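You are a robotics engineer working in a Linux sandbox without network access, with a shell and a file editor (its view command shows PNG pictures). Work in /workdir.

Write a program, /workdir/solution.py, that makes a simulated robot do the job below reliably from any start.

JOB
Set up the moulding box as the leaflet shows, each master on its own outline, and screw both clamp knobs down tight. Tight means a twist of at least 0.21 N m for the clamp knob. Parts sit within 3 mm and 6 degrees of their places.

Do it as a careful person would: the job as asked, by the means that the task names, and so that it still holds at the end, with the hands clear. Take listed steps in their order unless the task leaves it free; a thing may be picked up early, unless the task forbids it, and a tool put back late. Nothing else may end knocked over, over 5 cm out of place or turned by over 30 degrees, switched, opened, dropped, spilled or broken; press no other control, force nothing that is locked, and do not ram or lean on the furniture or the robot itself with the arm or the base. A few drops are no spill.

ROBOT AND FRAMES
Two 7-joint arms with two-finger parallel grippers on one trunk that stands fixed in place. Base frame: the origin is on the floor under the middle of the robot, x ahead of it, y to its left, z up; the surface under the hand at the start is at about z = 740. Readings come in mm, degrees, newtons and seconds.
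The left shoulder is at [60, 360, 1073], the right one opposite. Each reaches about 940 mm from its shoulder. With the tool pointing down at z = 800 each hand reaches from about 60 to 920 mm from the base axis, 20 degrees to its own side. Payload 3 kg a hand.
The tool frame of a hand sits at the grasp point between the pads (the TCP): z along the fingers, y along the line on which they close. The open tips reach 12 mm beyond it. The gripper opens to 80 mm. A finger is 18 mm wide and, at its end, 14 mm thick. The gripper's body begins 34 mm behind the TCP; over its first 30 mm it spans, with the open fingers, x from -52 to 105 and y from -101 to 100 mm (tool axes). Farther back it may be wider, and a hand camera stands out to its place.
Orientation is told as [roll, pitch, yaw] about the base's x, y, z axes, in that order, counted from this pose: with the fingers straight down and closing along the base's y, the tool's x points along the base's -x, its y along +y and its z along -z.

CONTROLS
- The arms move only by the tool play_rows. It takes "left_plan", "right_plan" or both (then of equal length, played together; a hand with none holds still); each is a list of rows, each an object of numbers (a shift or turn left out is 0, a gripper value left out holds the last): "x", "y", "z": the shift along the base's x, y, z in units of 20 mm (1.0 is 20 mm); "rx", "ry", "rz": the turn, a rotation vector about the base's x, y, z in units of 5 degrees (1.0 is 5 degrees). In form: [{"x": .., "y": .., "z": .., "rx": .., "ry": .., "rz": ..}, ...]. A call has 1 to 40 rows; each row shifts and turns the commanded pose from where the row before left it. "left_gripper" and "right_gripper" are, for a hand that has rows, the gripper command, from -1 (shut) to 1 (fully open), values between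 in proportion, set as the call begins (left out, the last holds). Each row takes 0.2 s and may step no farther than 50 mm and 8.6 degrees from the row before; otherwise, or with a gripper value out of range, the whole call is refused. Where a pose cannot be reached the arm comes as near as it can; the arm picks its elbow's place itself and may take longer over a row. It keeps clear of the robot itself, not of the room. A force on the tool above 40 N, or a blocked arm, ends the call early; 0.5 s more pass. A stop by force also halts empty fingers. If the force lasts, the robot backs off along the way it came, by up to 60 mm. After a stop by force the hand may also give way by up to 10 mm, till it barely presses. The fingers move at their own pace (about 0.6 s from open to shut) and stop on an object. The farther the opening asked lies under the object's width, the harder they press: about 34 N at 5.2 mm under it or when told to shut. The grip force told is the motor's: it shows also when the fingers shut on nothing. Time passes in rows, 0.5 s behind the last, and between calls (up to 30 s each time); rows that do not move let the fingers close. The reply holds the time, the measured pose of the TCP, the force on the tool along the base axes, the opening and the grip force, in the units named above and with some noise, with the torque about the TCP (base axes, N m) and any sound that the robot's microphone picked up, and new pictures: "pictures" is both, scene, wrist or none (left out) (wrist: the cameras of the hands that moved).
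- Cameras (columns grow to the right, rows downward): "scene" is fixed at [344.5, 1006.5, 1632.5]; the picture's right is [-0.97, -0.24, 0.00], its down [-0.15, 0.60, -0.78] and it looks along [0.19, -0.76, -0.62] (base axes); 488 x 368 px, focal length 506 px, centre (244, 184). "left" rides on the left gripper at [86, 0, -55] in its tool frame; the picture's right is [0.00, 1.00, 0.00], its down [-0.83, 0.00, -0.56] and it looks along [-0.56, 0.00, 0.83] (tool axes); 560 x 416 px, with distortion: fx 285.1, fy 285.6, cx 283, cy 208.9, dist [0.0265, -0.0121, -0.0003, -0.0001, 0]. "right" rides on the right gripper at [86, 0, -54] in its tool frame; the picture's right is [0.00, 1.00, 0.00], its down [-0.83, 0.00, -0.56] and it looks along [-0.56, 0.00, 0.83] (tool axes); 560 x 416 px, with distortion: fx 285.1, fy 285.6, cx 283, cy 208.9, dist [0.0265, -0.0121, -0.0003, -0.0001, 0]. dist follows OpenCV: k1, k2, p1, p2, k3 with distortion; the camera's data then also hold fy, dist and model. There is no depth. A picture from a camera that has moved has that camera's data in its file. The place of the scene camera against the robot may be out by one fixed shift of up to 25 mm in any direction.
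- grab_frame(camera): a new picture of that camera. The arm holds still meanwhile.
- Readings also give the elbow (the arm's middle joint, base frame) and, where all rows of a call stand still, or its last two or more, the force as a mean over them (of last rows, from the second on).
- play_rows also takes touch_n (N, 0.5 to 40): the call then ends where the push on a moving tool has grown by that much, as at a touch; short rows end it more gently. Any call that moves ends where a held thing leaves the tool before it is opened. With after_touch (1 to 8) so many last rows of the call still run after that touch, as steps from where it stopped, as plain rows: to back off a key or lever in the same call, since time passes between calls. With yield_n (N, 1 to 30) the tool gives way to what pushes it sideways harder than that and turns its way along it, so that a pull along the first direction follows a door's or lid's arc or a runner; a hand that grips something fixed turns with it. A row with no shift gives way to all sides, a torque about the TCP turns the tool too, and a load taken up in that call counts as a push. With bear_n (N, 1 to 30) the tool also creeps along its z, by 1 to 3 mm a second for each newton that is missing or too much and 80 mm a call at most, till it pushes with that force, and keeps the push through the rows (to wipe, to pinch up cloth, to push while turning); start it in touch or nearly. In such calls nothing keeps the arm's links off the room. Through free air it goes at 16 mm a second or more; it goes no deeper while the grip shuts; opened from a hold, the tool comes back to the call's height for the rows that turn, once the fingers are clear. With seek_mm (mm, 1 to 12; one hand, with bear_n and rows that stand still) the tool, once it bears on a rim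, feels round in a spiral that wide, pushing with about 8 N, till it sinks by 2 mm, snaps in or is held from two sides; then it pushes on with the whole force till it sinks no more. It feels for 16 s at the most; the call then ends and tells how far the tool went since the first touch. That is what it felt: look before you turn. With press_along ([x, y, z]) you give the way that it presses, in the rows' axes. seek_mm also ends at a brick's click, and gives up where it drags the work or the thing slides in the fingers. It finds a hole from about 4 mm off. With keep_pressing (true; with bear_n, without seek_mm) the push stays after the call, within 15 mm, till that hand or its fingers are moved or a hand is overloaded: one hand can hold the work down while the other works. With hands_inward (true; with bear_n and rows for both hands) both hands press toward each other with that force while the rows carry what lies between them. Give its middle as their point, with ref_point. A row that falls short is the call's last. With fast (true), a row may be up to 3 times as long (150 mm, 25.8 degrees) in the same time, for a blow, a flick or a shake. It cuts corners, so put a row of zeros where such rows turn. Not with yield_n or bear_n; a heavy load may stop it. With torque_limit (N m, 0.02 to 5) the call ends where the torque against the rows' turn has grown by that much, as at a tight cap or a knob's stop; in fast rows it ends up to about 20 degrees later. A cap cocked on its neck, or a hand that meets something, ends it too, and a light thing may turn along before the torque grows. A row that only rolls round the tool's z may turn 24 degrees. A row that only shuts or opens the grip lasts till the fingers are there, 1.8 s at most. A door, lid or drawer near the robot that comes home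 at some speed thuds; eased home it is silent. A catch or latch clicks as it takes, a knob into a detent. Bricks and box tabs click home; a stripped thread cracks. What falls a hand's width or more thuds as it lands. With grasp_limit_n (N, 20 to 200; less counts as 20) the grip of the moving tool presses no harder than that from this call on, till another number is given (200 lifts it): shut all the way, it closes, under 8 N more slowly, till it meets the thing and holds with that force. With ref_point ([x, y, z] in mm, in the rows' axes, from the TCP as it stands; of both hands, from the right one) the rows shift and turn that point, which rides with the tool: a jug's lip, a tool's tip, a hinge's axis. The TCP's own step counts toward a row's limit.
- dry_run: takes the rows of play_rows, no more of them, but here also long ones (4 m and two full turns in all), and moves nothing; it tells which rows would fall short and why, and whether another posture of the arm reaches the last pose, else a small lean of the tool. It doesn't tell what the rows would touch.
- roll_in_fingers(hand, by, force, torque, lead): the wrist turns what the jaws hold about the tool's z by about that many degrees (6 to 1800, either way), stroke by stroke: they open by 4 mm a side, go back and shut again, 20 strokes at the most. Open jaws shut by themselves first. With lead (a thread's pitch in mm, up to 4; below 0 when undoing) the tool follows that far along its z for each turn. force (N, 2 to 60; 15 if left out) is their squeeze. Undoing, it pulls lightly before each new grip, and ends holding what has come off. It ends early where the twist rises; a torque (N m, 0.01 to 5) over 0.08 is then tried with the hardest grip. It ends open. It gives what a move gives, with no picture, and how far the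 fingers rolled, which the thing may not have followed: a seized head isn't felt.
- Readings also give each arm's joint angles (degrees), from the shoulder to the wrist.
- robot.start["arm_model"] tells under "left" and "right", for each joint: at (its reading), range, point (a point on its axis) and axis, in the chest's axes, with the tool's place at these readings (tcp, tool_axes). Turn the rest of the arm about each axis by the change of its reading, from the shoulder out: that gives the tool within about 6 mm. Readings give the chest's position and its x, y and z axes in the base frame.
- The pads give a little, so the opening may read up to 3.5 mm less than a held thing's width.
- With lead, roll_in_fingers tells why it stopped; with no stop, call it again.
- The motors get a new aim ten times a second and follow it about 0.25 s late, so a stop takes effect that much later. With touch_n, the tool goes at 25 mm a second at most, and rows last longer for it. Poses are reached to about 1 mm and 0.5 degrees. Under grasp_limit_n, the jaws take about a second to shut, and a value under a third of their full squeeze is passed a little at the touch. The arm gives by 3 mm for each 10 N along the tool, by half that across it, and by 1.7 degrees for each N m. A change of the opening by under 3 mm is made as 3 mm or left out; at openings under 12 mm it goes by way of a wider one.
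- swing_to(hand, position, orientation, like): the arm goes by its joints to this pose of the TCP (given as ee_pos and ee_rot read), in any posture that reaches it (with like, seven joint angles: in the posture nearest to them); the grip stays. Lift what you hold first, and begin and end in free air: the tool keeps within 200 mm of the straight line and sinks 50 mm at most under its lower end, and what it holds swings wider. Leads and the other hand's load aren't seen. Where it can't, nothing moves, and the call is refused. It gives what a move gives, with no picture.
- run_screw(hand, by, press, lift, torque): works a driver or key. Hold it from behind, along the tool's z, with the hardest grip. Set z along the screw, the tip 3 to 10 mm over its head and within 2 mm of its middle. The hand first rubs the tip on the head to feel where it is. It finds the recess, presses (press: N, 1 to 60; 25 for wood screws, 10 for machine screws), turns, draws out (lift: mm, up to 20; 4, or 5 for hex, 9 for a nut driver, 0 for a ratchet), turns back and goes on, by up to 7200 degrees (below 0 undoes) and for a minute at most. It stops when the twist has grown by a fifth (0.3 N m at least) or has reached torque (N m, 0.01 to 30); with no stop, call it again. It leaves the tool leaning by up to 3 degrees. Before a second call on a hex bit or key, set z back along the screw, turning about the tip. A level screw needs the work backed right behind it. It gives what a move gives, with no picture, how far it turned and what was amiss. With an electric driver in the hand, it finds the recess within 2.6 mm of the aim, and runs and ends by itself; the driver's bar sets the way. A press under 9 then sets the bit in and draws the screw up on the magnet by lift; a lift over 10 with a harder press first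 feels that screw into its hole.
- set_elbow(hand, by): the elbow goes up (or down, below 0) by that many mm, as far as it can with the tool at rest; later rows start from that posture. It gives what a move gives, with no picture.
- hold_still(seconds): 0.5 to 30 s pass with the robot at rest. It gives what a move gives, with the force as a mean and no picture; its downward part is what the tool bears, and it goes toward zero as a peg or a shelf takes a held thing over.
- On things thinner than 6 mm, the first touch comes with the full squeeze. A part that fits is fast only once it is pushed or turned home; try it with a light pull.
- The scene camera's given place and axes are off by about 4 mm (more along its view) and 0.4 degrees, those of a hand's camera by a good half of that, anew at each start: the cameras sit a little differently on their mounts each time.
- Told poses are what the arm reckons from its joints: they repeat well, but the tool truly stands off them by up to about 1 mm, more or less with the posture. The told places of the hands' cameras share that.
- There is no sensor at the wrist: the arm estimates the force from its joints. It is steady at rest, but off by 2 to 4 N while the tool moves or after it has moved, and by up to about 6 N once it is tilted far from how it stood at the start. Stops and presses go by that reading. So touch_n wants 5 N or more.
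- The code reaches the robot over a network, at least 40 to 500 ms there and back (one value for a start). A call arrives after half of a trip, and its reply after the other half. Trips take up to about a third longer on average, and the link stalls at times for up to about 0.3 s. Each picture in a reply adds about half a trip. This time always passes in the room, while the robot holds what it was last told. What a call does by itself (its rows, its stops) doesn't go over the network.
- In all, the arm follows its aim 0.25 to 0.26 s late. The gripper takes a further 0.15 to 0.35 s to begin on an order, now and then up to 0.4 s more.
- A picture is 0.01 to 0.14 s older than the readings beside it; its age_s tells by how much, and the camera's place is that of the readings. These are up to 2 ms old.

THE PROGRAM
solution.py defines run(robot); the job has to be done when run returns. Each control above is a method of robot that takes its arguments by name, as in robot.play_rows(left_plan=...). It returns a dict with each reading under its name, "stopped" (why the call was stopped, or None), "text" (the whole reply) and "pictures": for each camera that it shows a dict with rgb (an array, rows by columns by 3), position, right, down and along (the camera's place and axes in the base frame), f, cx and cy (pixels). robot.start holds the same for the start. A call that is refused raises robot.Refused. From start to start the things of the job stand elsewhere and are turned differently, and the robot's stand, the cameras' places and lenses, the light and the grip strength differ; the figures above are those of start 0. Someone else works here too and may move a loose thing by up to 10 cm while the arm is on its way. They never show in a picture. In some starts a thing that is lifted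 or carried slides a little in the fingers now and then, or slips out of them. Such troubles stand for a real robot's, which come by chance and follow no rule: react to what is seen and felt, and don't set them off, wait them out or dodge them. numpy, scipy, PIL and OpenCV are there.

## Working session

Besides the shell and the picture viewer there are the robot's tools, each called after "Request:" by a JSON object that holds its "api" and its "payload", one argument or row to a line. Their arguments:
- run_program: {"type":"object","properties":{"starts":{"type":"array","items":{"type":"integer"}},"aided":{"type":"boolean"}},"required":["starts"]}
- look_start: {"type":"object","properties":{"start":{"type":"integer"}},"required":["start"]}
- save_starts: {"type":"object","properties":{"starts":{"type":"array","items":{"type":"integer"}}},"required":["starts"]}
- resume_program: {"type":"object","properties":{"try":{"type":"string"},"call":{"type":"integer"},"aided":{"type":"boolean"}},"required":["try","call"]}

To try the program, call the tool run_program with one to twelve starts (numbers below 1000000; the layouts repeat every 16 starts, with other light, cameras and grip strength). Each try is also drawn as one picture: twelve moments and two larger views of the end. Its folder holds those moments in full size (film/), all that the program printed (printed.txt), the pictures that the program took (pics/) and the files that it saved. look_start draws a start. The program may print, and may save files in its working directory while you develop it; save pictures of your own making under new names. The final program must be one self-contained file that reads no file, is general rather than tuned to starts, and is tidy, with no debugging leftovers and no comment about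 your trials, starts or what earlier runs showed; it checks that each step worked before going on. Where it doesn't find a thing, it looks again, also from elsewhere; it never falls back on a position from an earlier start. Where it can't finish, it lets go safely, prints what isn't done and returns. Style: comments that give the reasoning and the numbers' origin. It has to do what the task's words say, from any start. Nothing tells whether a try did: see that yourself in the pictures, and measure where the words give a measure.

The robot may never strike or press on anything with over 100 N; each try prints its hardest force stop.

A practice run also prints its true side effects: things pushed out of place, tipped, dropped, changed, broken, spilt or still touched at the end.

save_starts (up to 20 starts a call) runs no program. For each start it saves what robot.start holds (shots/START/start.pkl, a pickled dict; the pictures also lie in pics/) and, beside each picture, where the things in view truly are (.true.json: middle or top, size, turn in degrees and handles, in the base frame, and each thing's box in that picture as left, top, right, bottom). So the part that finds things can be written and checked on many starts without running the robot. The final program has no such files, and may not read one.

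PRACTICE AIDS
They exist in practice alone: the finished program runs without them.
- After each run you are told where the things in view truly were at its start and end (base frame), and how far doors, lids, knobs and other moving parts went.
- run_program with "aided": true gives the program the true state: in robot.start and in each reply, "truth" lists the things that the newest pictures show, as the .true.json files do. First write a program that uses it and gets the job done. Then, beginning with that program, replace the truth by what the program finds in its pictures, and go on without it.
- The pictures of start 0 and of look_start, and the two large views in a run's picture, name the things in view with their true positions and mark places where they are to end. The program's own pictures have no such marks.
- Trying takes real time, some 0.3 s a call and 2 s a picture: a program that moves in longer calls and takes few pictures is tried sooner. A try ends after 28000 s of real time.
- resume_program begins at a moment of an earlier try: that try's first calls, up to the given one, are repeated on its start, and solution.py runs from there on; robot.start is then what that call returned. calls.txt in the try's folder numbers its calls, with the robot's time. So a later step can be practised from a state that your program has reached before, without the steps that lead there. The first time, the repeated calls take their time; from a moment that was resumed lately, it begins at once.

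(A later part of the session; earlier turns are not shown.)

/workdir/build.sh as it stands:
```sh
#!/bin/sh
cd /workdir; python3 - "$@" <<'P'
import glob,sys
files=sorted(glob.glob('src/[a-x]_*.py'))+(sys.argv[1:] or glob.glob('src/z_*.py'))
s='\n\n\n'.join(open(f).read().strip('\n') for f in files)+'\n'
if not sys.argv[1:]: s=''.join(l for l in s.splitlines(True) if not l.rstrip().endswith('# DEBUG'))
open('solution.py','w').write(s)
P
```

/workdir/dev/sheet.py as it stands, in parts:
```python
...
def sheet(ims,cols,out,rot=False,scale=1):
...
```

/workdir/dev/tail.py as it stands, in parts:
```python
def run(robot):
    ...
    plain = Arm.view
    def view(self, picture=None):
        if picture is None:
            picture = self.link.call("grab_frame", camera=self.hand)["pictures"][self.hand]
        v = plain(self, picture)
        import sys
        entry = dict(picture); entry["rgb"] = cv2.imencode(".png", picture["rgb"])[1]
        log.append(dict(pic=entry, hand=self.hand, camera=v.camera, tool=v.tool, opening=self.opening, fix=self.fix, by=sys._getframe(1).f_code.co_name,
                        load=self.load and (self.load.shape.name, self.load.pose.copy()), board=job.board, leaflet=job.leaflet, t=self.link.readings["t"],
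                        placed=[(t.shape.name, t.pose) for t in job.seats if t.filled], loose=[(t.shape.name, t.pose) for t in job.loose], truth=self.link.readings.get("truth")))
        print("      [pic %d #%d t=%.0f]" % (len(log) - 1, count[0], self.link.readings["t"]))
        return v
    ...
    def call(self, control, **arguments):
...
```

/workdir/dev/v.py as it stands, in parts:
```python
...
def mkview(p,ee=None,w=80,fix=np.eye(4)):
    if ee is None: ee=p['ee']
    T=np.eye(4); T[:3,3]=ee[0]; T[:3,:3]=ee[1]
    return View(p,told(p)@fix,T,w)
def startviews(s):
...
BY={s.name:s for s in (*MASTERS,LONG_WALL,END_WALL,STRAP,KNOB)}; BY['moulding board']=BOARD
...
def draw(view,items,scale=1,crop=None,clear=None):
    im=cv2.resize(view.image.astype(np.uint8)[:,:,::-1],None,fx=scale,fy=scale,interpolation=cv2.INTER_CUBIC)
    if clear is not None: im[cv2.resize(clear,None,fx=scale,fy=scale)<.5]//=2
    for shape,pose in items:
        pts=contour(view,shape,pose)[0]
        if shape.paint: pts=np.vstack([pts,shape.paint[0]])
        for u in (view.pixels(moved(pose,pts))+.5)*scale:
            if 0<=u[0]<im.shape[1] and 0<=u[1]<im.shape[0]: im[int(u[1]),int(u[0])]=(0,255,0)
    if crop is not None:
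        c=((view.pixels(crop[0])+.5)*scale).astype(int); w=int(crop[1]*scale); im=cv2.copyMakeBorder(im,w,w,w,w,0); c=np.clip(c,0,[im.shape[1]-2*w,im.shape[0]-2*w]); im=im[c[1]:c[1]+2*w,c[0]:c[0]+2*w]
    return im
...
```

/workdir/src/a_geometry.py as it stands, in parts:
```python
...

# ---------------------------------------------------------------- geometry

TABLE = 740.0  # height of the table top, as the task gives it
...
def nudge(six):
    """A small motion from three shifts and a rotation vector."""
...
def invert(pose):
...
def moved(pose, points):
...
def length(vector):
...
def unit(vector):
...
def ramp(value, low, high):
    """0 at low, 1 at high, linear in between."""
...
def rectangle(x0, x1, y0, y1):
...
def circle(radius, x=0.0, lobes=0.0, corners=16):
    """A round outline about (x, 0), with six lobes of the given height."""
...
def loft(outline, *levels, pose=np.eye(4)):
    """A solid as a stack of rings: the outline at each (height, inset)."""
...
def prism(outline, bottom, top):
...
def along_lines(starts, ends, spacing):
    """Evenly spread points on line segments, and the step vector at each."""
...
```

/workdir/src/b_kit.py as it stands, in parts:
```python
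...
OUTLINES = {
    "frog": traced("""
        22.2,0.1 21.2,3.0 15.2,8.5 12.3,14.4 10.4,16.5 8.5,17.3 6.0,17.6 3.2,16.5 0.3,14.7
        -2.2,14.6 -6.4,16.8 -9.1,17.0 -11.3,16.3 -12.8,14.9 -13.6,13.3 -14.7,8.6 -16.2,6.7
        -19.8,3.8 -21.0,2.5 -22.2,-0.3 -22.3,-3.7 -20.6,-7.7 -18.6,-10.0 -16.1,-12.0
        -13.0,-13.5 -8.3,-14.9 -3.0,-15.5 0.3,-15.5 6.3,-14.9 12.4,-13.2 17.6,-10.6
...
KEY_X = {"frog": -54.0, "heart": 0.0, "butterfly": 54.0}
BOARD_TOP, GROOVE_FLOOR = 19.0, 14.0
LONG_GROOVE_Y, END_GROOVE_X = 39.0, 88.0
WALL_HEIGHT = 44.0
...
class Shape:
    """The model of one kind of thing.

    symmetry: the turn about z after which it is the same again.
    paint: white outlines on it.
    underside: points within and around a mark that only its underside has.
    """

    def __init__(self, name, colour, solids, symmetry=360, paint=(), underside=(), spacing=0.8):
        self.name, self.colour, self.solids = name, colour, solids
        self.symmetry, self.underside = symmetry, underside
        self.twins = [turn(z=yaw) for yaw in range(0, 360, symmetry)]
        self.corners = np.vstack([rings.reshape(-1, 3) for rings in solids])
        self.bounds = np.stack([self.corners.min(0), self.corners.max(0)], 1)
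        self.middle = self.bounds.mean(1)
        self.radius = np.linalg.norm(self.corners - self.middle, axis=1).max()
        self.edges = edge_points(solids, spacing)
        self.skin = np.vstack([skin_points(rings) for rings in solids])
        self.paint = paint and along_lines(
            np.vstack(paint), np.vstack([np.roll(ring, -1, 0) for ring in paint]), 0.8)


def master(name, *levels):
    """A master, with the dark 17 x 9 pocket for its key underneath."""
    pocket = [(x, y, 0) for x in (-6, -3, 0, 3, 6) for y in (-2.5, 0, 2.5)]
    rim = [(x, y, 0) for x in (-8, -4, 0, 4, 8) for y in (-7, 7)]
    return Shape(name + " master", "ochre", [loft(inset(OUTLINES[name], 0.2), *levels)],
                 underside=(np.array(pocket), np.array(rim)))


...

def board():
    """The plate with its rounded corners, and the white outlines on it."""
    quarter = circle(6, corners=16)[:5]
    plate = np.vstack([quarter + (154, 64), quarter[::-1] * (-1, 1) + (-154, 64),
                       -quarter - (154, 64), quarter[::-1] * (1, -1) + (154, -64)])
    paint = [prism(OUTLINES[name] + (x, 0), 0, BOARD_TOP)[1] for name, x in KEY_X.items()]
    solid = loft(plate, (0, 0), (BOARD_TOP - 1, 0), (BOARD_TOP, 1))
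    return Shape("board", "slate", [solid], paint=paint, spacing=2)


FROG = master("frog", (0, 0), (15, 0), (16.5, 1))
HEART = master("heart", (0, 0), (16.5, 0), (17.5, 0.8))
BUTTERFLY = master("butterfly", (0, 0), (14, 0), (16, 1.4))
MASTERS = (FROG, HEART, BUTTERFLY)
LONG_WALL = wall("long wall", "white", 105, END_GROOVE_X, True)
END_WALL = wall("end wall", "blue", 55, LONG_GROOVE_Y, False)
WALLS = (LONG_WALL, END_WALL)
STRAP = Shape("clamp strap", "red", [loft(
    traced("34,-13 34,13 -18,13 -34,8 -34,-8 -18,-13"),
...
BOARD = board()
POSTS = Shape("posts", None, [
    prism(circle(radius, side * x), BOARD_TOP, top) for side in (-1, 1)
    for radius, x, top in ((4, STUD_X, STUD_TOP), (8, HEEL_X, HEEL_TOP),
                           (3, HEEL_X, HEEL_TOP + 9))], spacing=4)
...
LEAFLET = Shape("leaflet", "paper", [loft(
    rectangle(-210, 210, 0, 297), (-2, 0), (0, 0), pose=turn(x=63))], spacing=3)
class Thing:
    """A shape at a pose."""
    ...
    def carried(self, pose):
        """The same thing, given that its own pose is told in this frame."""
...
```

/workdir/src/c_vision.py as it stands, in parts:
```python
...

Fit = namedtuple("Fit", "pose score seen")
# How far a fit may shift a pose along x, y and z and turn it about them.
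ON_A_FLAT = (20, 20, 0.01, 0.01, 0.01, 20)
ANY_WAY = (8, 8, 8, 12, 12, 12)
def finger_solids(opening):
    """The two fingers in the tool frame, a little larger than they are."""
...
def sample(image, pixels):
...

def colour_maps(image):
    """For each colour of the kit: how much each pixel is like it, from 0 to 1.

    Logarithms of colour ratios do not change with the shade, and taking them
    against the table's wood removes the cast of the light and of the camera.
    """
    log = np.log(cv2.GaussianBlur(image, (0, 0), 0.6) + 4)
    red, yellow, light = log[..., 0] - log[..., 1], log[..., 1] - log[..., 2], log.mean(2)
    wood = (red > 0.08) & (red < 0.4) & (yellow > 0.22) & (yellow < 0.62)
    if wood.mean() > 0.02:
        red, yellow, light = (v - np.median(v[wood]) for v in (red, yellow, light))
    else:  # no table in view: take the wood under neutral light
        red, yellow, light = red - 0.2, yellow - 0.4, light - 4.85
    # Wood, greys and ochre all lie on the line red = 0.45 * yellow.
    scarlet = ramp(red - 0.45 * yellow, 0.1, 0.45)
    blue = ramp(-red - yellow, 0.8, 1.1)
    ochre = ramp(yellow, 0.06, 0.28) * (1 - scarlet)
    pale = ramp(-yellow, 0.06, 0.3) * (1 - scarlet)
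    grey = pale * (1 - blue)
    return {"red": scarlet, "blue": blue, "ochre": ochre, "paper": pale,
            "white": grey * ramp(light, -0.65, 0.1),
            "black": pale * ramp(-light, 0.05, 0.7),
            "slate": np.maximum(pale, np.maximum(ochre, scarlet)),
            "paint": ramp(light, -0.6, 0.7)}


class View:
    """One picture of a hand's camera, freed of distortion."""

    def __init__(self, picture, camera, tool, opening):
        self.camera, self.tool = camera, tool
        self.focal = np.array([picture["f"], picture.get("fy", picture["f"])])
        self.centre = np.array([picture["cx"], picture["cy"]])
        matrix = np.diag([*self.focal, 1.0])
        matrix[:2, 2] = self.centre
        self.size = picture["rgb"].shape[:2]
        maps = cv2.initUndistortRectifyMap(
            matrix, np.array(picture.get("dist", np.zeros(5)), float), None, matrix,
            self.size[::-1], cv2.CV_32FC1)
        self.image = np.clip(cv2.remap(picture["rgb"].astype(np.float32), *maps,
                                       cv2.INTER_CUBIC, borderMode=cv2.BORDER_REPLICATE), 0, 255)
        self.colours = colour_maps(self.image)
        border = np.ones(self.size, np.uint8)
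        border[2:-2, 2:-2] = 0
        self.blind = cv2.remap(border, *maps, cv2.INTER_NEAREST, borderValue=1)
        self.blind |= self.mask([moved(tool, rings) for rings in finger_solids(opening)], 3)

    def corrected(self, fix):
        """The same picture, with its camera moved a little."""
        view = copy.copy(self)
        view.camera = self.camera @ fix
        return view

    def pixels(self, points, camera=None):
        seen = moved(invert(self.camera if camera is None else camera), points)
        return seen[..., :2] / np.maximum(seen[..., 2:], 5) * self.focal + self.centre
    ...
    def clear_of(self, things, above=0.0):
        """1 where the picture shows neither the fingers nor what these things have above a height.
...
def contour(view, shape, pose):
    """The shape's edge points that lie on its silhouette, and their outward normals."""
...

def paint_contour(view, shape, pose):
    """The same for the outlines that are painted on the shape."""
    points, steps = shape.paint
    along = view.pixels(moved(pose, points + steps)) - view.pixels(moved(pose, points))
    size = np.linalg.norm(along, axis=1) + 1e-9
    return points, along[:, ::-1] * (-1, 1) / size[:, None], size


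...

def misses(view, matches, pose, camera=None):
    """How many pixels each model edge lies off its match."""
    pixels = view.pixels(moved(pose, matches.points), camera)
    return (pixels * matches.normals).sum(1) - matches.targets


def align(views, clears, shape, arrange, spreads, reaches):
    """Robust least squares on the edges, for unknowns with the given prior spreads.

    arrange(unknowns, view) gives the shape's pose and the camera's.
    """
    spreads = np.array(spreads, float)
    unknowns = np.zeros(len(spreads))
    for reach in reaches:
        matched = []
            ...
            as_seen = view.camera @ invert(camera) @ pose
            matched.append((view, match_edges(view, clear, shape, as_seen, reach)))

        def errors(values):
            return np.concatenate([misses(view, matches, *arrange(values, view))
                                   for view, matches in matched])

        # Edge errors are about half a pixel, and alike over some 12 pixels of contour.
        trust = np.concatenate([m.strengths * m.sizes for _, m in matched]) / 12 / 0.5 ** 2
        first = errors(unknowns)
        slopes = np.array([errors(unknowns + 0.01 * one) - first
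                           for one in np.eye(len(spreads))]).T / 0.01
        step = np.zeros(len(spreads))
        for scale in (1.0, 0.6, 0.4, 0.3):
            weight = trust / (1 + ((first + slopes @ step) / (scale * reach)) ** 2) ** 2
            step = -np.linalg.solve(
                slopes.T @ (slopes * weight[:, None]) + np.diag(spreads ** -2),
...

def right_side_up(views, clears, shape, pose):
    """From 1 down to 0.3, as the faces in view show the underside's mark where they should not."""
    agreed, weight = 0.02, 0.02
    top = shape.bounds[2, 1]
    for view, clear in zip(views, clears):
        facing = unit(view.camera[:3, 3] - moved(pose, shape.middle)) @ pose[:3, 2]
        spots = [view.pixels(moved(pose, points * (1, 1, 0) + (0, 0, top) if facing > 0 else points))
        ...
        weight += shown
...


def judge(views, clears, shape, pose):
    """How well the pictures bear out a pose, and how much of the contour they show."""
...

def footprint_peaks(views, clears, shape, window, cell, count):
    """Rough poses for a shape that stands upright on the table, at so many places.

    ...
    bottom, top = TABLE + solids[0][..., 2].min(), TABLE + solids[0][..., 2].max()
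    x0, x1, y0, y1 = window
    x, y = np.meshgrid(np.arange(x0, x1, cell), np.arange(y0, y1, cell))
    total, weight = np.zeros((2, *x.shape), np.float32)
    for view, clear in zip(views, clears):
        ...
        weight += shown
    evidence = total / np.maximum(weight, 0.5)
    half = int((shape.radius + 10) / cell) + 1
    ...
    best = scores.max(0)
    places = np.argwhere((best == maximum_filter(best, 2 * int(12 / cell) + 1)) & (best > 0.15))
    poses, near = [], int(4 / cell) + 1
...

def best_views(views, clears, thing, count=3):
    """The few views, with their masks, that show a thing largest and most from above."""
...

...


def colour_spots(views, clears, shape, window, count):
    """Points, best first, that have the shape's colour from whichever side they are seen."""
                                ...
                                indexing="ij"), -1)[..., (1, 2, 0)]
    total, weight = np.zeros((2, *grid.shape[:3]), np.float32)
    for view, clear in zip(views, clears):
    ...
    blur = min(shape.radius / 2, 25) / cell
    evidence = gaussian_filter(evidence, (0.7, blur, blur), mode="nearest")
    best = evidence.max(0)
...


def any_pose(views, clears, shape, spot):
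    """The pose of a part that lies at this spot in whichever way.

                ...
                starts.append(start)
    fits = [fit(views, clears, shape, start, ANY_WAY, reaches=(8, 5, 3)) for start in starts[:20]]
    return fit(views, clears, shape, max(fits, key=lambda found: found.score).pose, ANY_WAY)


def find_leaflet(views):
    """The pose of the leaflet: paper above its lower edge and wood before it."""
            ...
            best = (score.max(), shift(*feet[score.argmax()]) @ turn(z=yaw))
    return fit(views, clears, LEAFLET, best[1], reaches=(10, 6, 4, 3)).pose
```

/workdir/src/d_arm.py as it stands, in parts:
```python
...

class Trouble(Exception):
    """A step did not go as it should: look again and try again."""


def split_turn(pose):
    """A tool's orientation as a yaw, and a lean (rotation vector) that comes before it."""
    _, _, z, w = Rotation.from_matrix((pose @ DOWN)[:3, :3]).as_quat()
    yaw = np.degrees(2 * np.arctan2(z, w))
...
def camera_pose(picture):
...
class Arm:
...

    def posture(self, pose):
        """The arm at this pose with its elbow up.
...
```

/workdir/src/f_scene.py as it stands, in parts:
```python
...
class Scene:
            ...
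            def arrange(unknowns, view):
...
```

View /tmp/a.png

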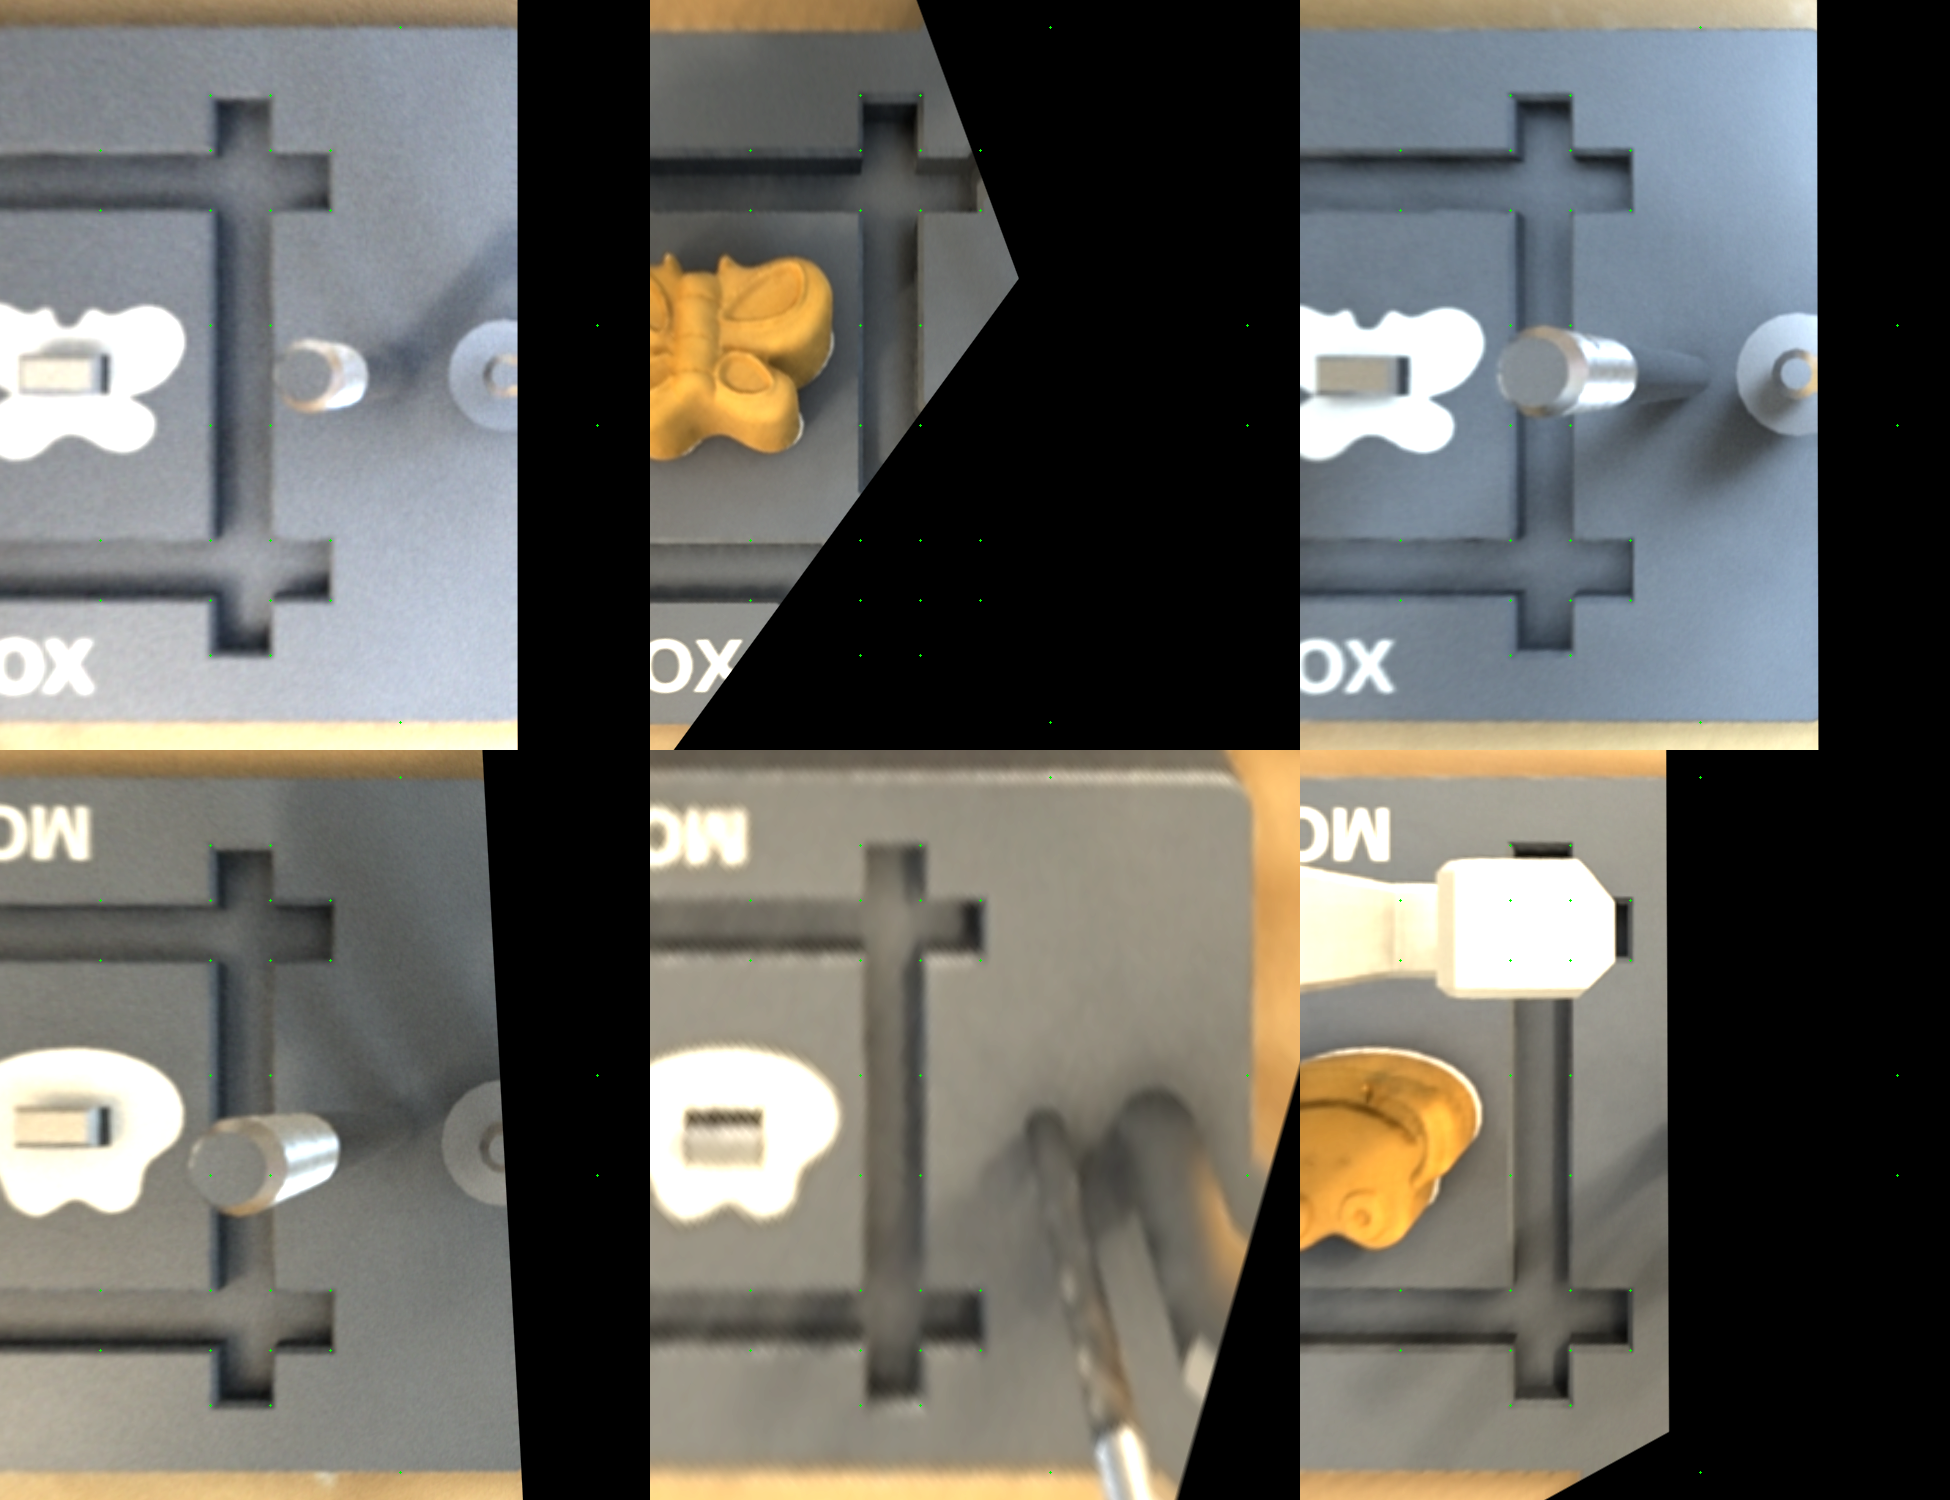

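```bash
cd /workdir && cp -r src /tmp/src_v1 && python3 - <<'E'
def sub(f,a,b,n=1):
    s=open(f).read(); assert a in s,(f,a); open(f,'w').write(s.replace(a,b) if n==0 else s.replace(a,b,n))
def between(f,a,b,new):
    s=open(f).read(); i=s.index(a); j=s.index(b,i) if b else len(s); open(f,'w').write(s[:i]+new+s[j:])
f='src/b_kit.py'
sub(f,'''    paint: white outlines on it.
''','''    marks: (rings, the colour within or None) for outlines on its top.
''')
sub(f,'symmetry=360, paint=(), underside','symmetry=360, marks=(), underside')
between(f,'        self.paint = paint and','\n\ndef master','''        self.boxes = np.array([np.c_[rings.min((0, 1)), rings.max((0, 1))] for rings in solids])
        self.marks = [(*along_lines(np.vstack(rings), np.vstack(
            [np.roll(ring, -1, 0) for ring in rings]), spacing), within) for rings, within in marks]
''')
between(f,'def board():','\n\nFROG =','''def board():
    """The plate with its rounded corners, its white outlines and the rims of its grooves."""
    def mirrored(quarter):
        return np.vstack([quarter, quarter[::-1] * (-1, 1), -quarter, quarter[::-1] * (1, -1)])

    def on_top(outline):
        return prism(outline, 0, BOARD_TOP)[1]

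    plate = mirrored(circle(6, corners=16)[:5] + (154, 64))
    x0, x1 = END_GROOVE_X - GROOVE_HALF, END_GROOVE_X + GROOVE_HALF
    y0, y1 = LONG_GROOVE_Y - GROOVE_HALF, LONG_GROOVE_Y + GROOVE_HALF
    rims = [rectangle(-x0, x0, -y0, y0), mirrored(np.array(
        [(x1, y0), (106, y0), (106, y1), (x1, y1), (x1, 56), (x0, 56), (x0, y1)]))]
    paint = [OUTLINES[name] + (x, 0) for name, x in KEY_X.items()]
    return Shape("board", "slate", [loft(plate, (0, 0), (BOARD_TOP - 1, 0), (BOARD_TOP, 1))],
                 marks=[(list(map(on_top, paint)), "paint"), (list(map(on_top, rims)), None)],
                 spacing=1.5)
''')
sub(f,'LONG_GROOVE_Y, END_GROOVE_X = 39.0, 88.0','LONG_GROOVE_Y, END_GROOVE_X, GROOVE_HALF = 39.0, 88.5, 5.8')

f='src/c_vision.py'
sub(f,'''Fit = namedtuple("Fit", "pose score seen")
''','''# sharp: the share of the outline in view at which the picture has an edge.
# score: the same, counted only as far as the colours are right too.
Fit = namedtuple("Fit", "pose sharp score")
''')
between(f,'def colour_maps','    # Wood, greys and ochre','''def colour_maps(image, table):
    """For each colour of the kit: how much each pixel is like it, from 0 to 1.

    Logarithms of colour ratios do not change with the shade, and taking them
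    against the table's wood removes the cast of the light and of the camera.
    """
    log = np.log(cv2.GaussianBlur(image, (0, 0), 0.6) + 4)
    red, yellow, light = log[..., 0] - log[..., 1], log[..., 1] - log[..., 2], log.mean(2)
    wood = table & (red > 0.02) & (yellow > 0.08)
    if wood.mean() > 0.005:
        red, yellow, light = (v - np.median(v[wood]) for v in (red, yellow, light))
    else:  # no table in view: take the wood as it mostly looks
        red, yellow, light = red - 0.17, yellow - 0.33, light - 4.85
''')
sub(f,'''            "paint": ramp(light, -0.6, 0.7)}''','''            "paint": ramp(light, -0.6, 0.7),
            "wood": ramp(red + yellow, -0.42, -0.28) * ramp(light, -1.0, -0.6)}''')
between(f,'    """One picture of a hand','        self.camera, self.tool = camera','''    """One picture of a hand's camera, freed of distortion. things: what is known to be there."""

    def __init__(self, picture, camera, tool, opening, things):
''')
sub(f,'''        self.colours = colour_maps(self.image)
''','')
sub(f,'''finger_solids(opening)], 3)
''','''finger_solids(opening)], 3)
        # The table's top reaches at least this far, and is bare where nothing is known to stand.
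        rows, columns = np.indices(self.size)
        rays = np.dstack([(np.dstack([columns, rows]) - self.centre) / self.focal,
                          np.ones(self.size)]) @ camera[:3, :3].T
        x, y, _ = (camera[:3, 3] + rays * (camera[2, 3] - TABLE)
                   / np.maximum(-rays[..., 2:], 1e-3)).transpose(2, 0, 1)
        table = (x > 400) & (x < 950) & (y > -450) & (y < 600) & (self.clear_of(things) > 0)
        self.colours = colour_maps(self.image, table)
''')
between(f,'def paint_contour','def misses','''def mark_contour(view, points, steps, pose):
    """The same for outlines that are drawn on a shape."""
    along = view.pixels(moved(pose, points + steps)) - view.pixels(moved(pose, points))
    size = np.linalg.norm(along, axis=1) + 1e-9
    return points, along[:, ::-1] * (-1, 1) / size[:, None], size


def hidden(view, points, things):
    """Which points lie behind one of these things, each taken as boxes 1 mm larger."""
    covered = np.zeros(len(points), bool)
    for thing in things:
        inward = invert(thing.pose)
        eye = moved(inward, view.camera[:3, 3])
        rays = moved(inward, points) - eye + 1e-9
        before = 1 - 3 / np.linalg.norm(rays, axis=1)  # what a point just touches hides nothing
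        for box in thing.shape.boxes:
            crossings = (box + (-1, 1) - eye[:, None]) / rays[..., None]
            enter, leave = crossings.min(2).max(1), crossings.max(2).min(1)
            covered |= (enter < leave) & (leave > 0) & (enter < before)
    return covered


# For each point of a contour: the match in the picture, the pixels that the point stands
# for, how much of an edge is there, how far the colours agree, and the colour within.
Matches = namedtuple("Matches", "points normals targets sizes steps contrasts insides")


def match_edges(view, thing, among, reach):
    """Look across each visible edge of the model for the edge in the picture.

    The sharpest step within reach pixels wins, counted the more as the
    shape's own colour lies inside of it and another colour outside.
    """
    shape, pose = thing.shape, thing.pose
    groups = [(*contour(view, shape, pose), shape.colour)]
    groups += [(*mark_contour(view, points, steps, pose), colour)
               for points, steps, colour in shape.marks]
    offsets = np.arange(-reach - 2, reach + 2.01, 0.5)
    clear = (1 - view.blind).astype(np.float32)
    found = [Matches(np.zeros((0, 3)), np.zeros((0, 2)), *np.zeros((5, 0)))]
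    for points, normals, sizes, colour in groups:
        if len(points) == 0:
            continue
        at = view.pixels(moved(pose, points))
        lines = at[:, None] + offsets[:, None] * normals[:, None]
        free, rgb = sample(clear, lines), sample(view.image, lines)
        step = np.linalg.norm(rgb[:, 6:-2] - rgb[:, 2:-6], axis=2)
        if colour:
            like = sample(view.colours[colour], lines)
            inside, contrast = like[:, :-8], np.clip(like[:, :-8] - like[:, 8:], 0, 1)
        else:
            inside, contrast = np.ones(step.shape), np.full(step.shape, 0.15)
        merit = step * (0.08 + contrast) * free[:, :-8] * free[:, 8:]
        merit *= np.exp(-0.5 * (offsets[4:-4] / reach) ** 2)
        rows, best = np.arange(len(at)), np.clip(merit.argmax(1), 1, step.shape[1] - 2)
        # The colour only picks the edge. Its place is the peak of the plain step.
        best += np.argmax([step[rows, best + i] for i in (-1, 0, 1)], 0) - 1
        best = np.clip(best, 1, step.shape[1] - 2)
        before, peak, after = (step[rows, best + i] for i in (-1, 0, 1))
        fraction = (before - after) / (2 * np.minimum(before - 2 * peak + after, -1e-3))
        offset = offsets[4:-4][best] + 0.5 * np.clip(fraction, -1, 1)
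        middle = len(offsets) // 2
        keep = free[:, middle - 4:middle + 5].min(1) > 0.99
        keep[keep] = ~hidden(view, moved(pose, points[keep]), among)
        found.append(Matches(*(values[keep] for values in (
            points, normals, (at * normals).sum(1) + offset, sizes, ramp(peak, 4, 20),
            ramp(contrast[rows, best], -0.15, 0.35), inside[rows, best]))))
    return Matches(*map(np.concatenate, zip(*found)))


def match_model(view, model, pose, among, reach):
    """The same for several things that are fixed to each other, in their common frame."""
    things = [part.carried(pose) for part in model]
    found = []
    for part, thing in zip(model, things):
        others = [other for other in things if other is not thing] + among
        matches = match_edges(view, thing, others, reach)
        found.append(matches._replace(points=moved(part.pose, matches.points)))
    return Matches(*map(np.concatenate, zip(*found)))


''')
between(f,'def align(','        def errors','''def align(views, model, among, arrange, spreads, reaches):
    """Robust least squares on the edges, for unknowns with the given prior spreads.

    arrange(unknowns, view) gives the model's pose and the camera's.
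    """
    spreads = np.array(spreads, float)
    unknowns = np.zeros(len(spreads))
    for reach in reaches:
        matched = []
        for view in views:
            pose, camera = arrange(unknowns, view)
            matched.append((view, match_model(view.seen_from(camera), model, pose, among, reach)))

''')
sub(f,'np.concatenate([m.strengths * m.sizes for _, m in matched]) / 12 / 0.5 ** 2','np.concatenate([m.sizes * m.steps * m.contrasts for _, m in matched]) / 12 / 0.25')
sub(f,'''    def corrected(self, fix):
        """The same picture, with its camera moved a little."""
        view = copy.copy(self)
        view.camera = self.camera @ fix''','''    def seen_from(self, camera):
        """The same picture, with its camera taken to be elsewhere."""
        view = copy.copy(self)
        view.camera = camera''')
between(f,'def right_side_up','def footprint_peaks','''def judge(views, model, pose, among):
    """How well the pictures bear out a model's pose."""
    sharp = agreed = inside = 0.0
    shown = 20.0  # a scrap of contour proves little
    for view in views:
        matches = match_model(view, model, pose, among, 3)
        hits = matches.sizes * matches.steps * ramp(np.abs(misses(view, matches, pose)), 2.2, 0.8)
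        sharp += hits.sum()
        agreed += hits @ matches.contrasts
        inside += matches.sizes @ matches.insides
        shown += matches.sizes.sum()
    return Fit(pose, float(sharp / shown), float(agreed / shown * ramp(inside / shown, 0.15, 0.55)))


def fit(views, thing, among, spreads=ON_A_FLAT, axes=np.eye(4), reaches=(6, 4, 3, 2, 2), riders=()):
    """Refine a thing's pose. The spreads say how far it may shift and turn in the given axes.

    among: what may hide it. riders: what is fixed to it, in its own frame.
    """
    model = [Thing(thing.shape, np.eye(4)), *riders]
    pivot = axes.copy()
    pivot[:3, 3] = thing.middle
    rest = invert(pivot) @ thing.pose
    unknowns = align(views, model, among,
                     lambda six, view: (pivot @ nudge(six) @ rest, view.camera), spreads, reaches)
    return judge(views, model, pivot @ nudge(unknowns) @ rest, among)


def best_of(fits, by="score"):
    return max(fits, key=lambda found: getattr(found, by), default=Fit(None, 0.0, 0.0))


def right_side_up(views, thing):
    """From 1 down to 0.3, as the faces in view lack the underside's mark or have it wrongly."""
    shape, pose = thing.shape, thing.pose
    agreed, weight = 0.02, 0.02
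    for view in views if shape.underside else ():
        facing = unit(view.camera[:3, 3] - thing.middle) @ pose[:3, 2]
        spots = [view.pixels(moved(pose, points * (1, 1, 0) + (0, 0, shape.bounds[2, 1])
                                   if facing > 0 else points)) for points in shape.underside]
        within, around = (np.log(np.median(sample(view.image, at[None])[0], 0) + 8) for at in spots)
        marked = ramp(np.abs(within - around)[:2].max(), 0.15, 0.35)
        shown = ramp(abs(facing), 0.25, 0.6) * sample(view.clear_of([]), np.vstack(spots)[None]).min()
        agreed += shown * (1 - marked if facing > 0 else marked)
        weight += shown
    return 0.3 + 0.7 * agreed / weight


def grid_within(outline, cell):
    """The x and y of a grid over a convex outline, and 1 where it is within."""
    corner = outline.min(0)
    x, y = np.meshgrid(*map(np.arange, corner, outline.max(0), (cell, cell)))
    within = cv2.fillConvexPoly(np.zeros(x.shape, np.float32),
                                ((outline - corner) / cell).round().astype(np.int32), 1)
    return x, y, within


def find_table(views):
    """The outline of the table, as far as the arms get: the largest patch of wood at its height."""
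    x, y, _ = grid_within(rectangle(300, 1020, -700, 800), 8)
    total, weight = np.zeros((2, *x.shape), np.float32)
    for view in views:
        at = view.pixels(np.dstack([x, y, np.full(x.shape, TABLE)]))
        shown = sample(view.clear_of([]), at)
        total += shown * sample(view.colours["wood"], at)
        weight += shown
    wood = cv2.morphologyEx((total > 0.6 * np.maximum(weight, 0.5)).astype(np.uint8),
                            cv2.MORPH_OPEN, np.ones((3, 3), np.uint8))
    count, labels = cv2.connectedComponents(wood, connectivity=4)
    if count < 2:
        raise Trouble("the table is not to be seen")
    top = labels == np.bincount(labels[labels > 0]).argmax()
    return cv2.convexHull(np.c_[x[top], y[top]].astype(np.float32))[:, 0]


''')
sub(f,'def footprint_peaks(views, clears, shape, window, cell, count):','def footprint_peaks(views, clears, shape, region, cell, count):')
sub(f,'''    x0, x1, y0, y1 = window
    x, y = np.meshgrid(np.arange(x0, x1, cell), np.arange(y0, y1, cell))
''','''    x, y, within = grid_within(region, cell)
''')
sub(f,'    evidence = total / np.maximum(weight, 0.5)','    evidence = within * total / np.maximum(weight, 0.5)')
sub(f,'2 * int(12 / cell) + 1)) & (best > 0.15))','2 * int(12 / cell) + 1)) & (best > 0.15))')
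between(f,'def best_views','def colour_spots','''def best_views(views, thing, among, count=3):
    """The few views that show a thing largest and most from above."""
    def worth(view):
        points = thing.corners
        ray = view.camera[:3, 3] - thing.middle
        shown = sample(view.clear_of([]), view.pixels(points)[None])[0] * ~hidden(view, points, among)
        return shown.mean() ** 2 * ray[2] ** 2 / length(ray) ** 3

    worths = np.array(list(map(worth, views)))
    return [views[i] for i in np.argsort(-worths)[:count] if worths[i] >= 0.4 * worths.max()]


''')
sub(f,'def colour_spots(views, clears, shape, window, count):','def colour_spots(views, clears, shape, region, count):')
between(f,'''    x0, x1, y0, y1 = window
    heights''','    total, weight = np.zeros((2, *grid','''    x, y, within = grid_within(region, cell)
    heights = TABLE + np.arange(5, 90, 8.0)
    grid = np.array([np.dstack([x, y, np.full(x.shape, z)]) for z in heights])
''')
sub(f,'evidence = gaussian_filter(evidence, (0.7','evidence = gaussian_filter(evidence * within, (0.7')
sub(f,'def any_pose(views, clears, shape, spot):','def any_pose(views, clears, shape, spot, among):')
between(f,'    fits = [fit(views, clears, shape, start','def find_leaflet','''    fits = [fit(views, Thing(shape, start), among, ANY_WAY, reaches=(8, 5, 3))
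            for start in starts[:20]]
    best = max(fits, key=lambda found: found.score * right_side_up(views, Thing(shape, found.pose)))
    return fit(views, Thing(shape, best.pose), among, ANY_WAY)


''')
sub(f,'fit(views, clears, LEAFLET, best[1], reaches','fit(views, Thing(LEAFLET, best[1]), [], reaches')
f='src/d_arm.py'
sub(f,'''class Trouble(Exception):
    """A step did not go as it should: look again and try again."""


''','')
sub('src/a_geometry.py','''# ---------------------------------------------------------------- geometry
''','''
class Trouble(Exception):
    """A step did not go as it should: look again and try again."""


# ---------------------------------------------------------------- geometry
''')
between(f,'    def view(self','    def posture','''    def view(self, things):
        """A new picture of these known things, and of what else is there."""
        picture = self.link.call("grab_frame", camera=self.hand)["pictures"][self.hand]
        told = camera_pose(picture)
        tool = told @ invert(self.mount)
        load = [self.load.carried(tool)] if self.load else []
        return View(picture, told @ self.fix, tool, self.opening, things + load)

''')
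E
cat >> dev/v.py <<'E'
def lthings(e,load_=True):
    th=[Thing(BY[a],p) for a,p in e['loose']]
    if e['board'] is not None: th+=[Thing(BOARD,e['board']),Thing(POSTS,e['board'])]+[Thing(BY[a],e['board']@p) for a,p in e['placed']]
    if load_ and e['load']: th+=[Thing(BY[e['load'][0]],e['tool']@e['load'][1])]
    return th
def lview(e,fix=None):
    cam=e['camera'] if fix is None else e['camera']@invert(e['fix'])@fix
    return View(e['pic'],cam,e['tool'],e['opening'],lthings(e)+([Thing(LEAFLET,e['leaflet'])] if e['leaflet'] is not None else []))
E
sed -i 's/return View(p,told(p)@fix,T,w)/return View(p,told(p)@fix,T,w,[])/; s/if shape.paint: pts=np.vstack(\[pts,shape.paint\[0\]\])/pts=np.vstack([pts]+[m[0] for m in shape.marks])/' dev/v.py
./build.sh dev/tail.py; cd dev; cat > t25.py <<'E'
from v import *
ims=[]
for run in ('12_0','12_6','12_10','12_13','11_1','11_4'):
    L=load(run); V=[lview(e) for e in L[:6] if e['by']=='overview']
    T=find_table(V); print(run,T.min(0),T.max(0))
    x,y,w=grid_within(rectangle(300,1020,-700,800),2); tot=np.zeros((*x.shape,3),np.float32); wt=np.zeros(x.shape,np.float32)
    for v in V:
        at=v.pixels(np.dstack([x,y,np.full(x.shape,TABLE)])); s=sample(v.clear_of([]),at); tot+=s[...,None]*sample(v.image,at); wt+=s
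    im=np.ascontiguousarray((tot/np.maximum(wt,.5)[...,None])[:,:,::-1].astype(np.uint8)); cv2.polylines(im,[((T-(300,-700))/2).astype(np.int32)],True,(0,255,0)); ims.append(im)
sheet(ims,6,'/tmp/a.png')
E
python3 t25.py
```

```text
12_0 [ 444. -428.] [1012.  796.]
12_6 [ 340. -332.] [1012.  796.]
12_10 [ 484. -484.] [1012.  796.]
12_13 [ 340. -444.] [1012.  796.]
11_1 [ 396. -372.] [1012.  796.]
11_4 [ 436. -332.] [1012.  796.]
```

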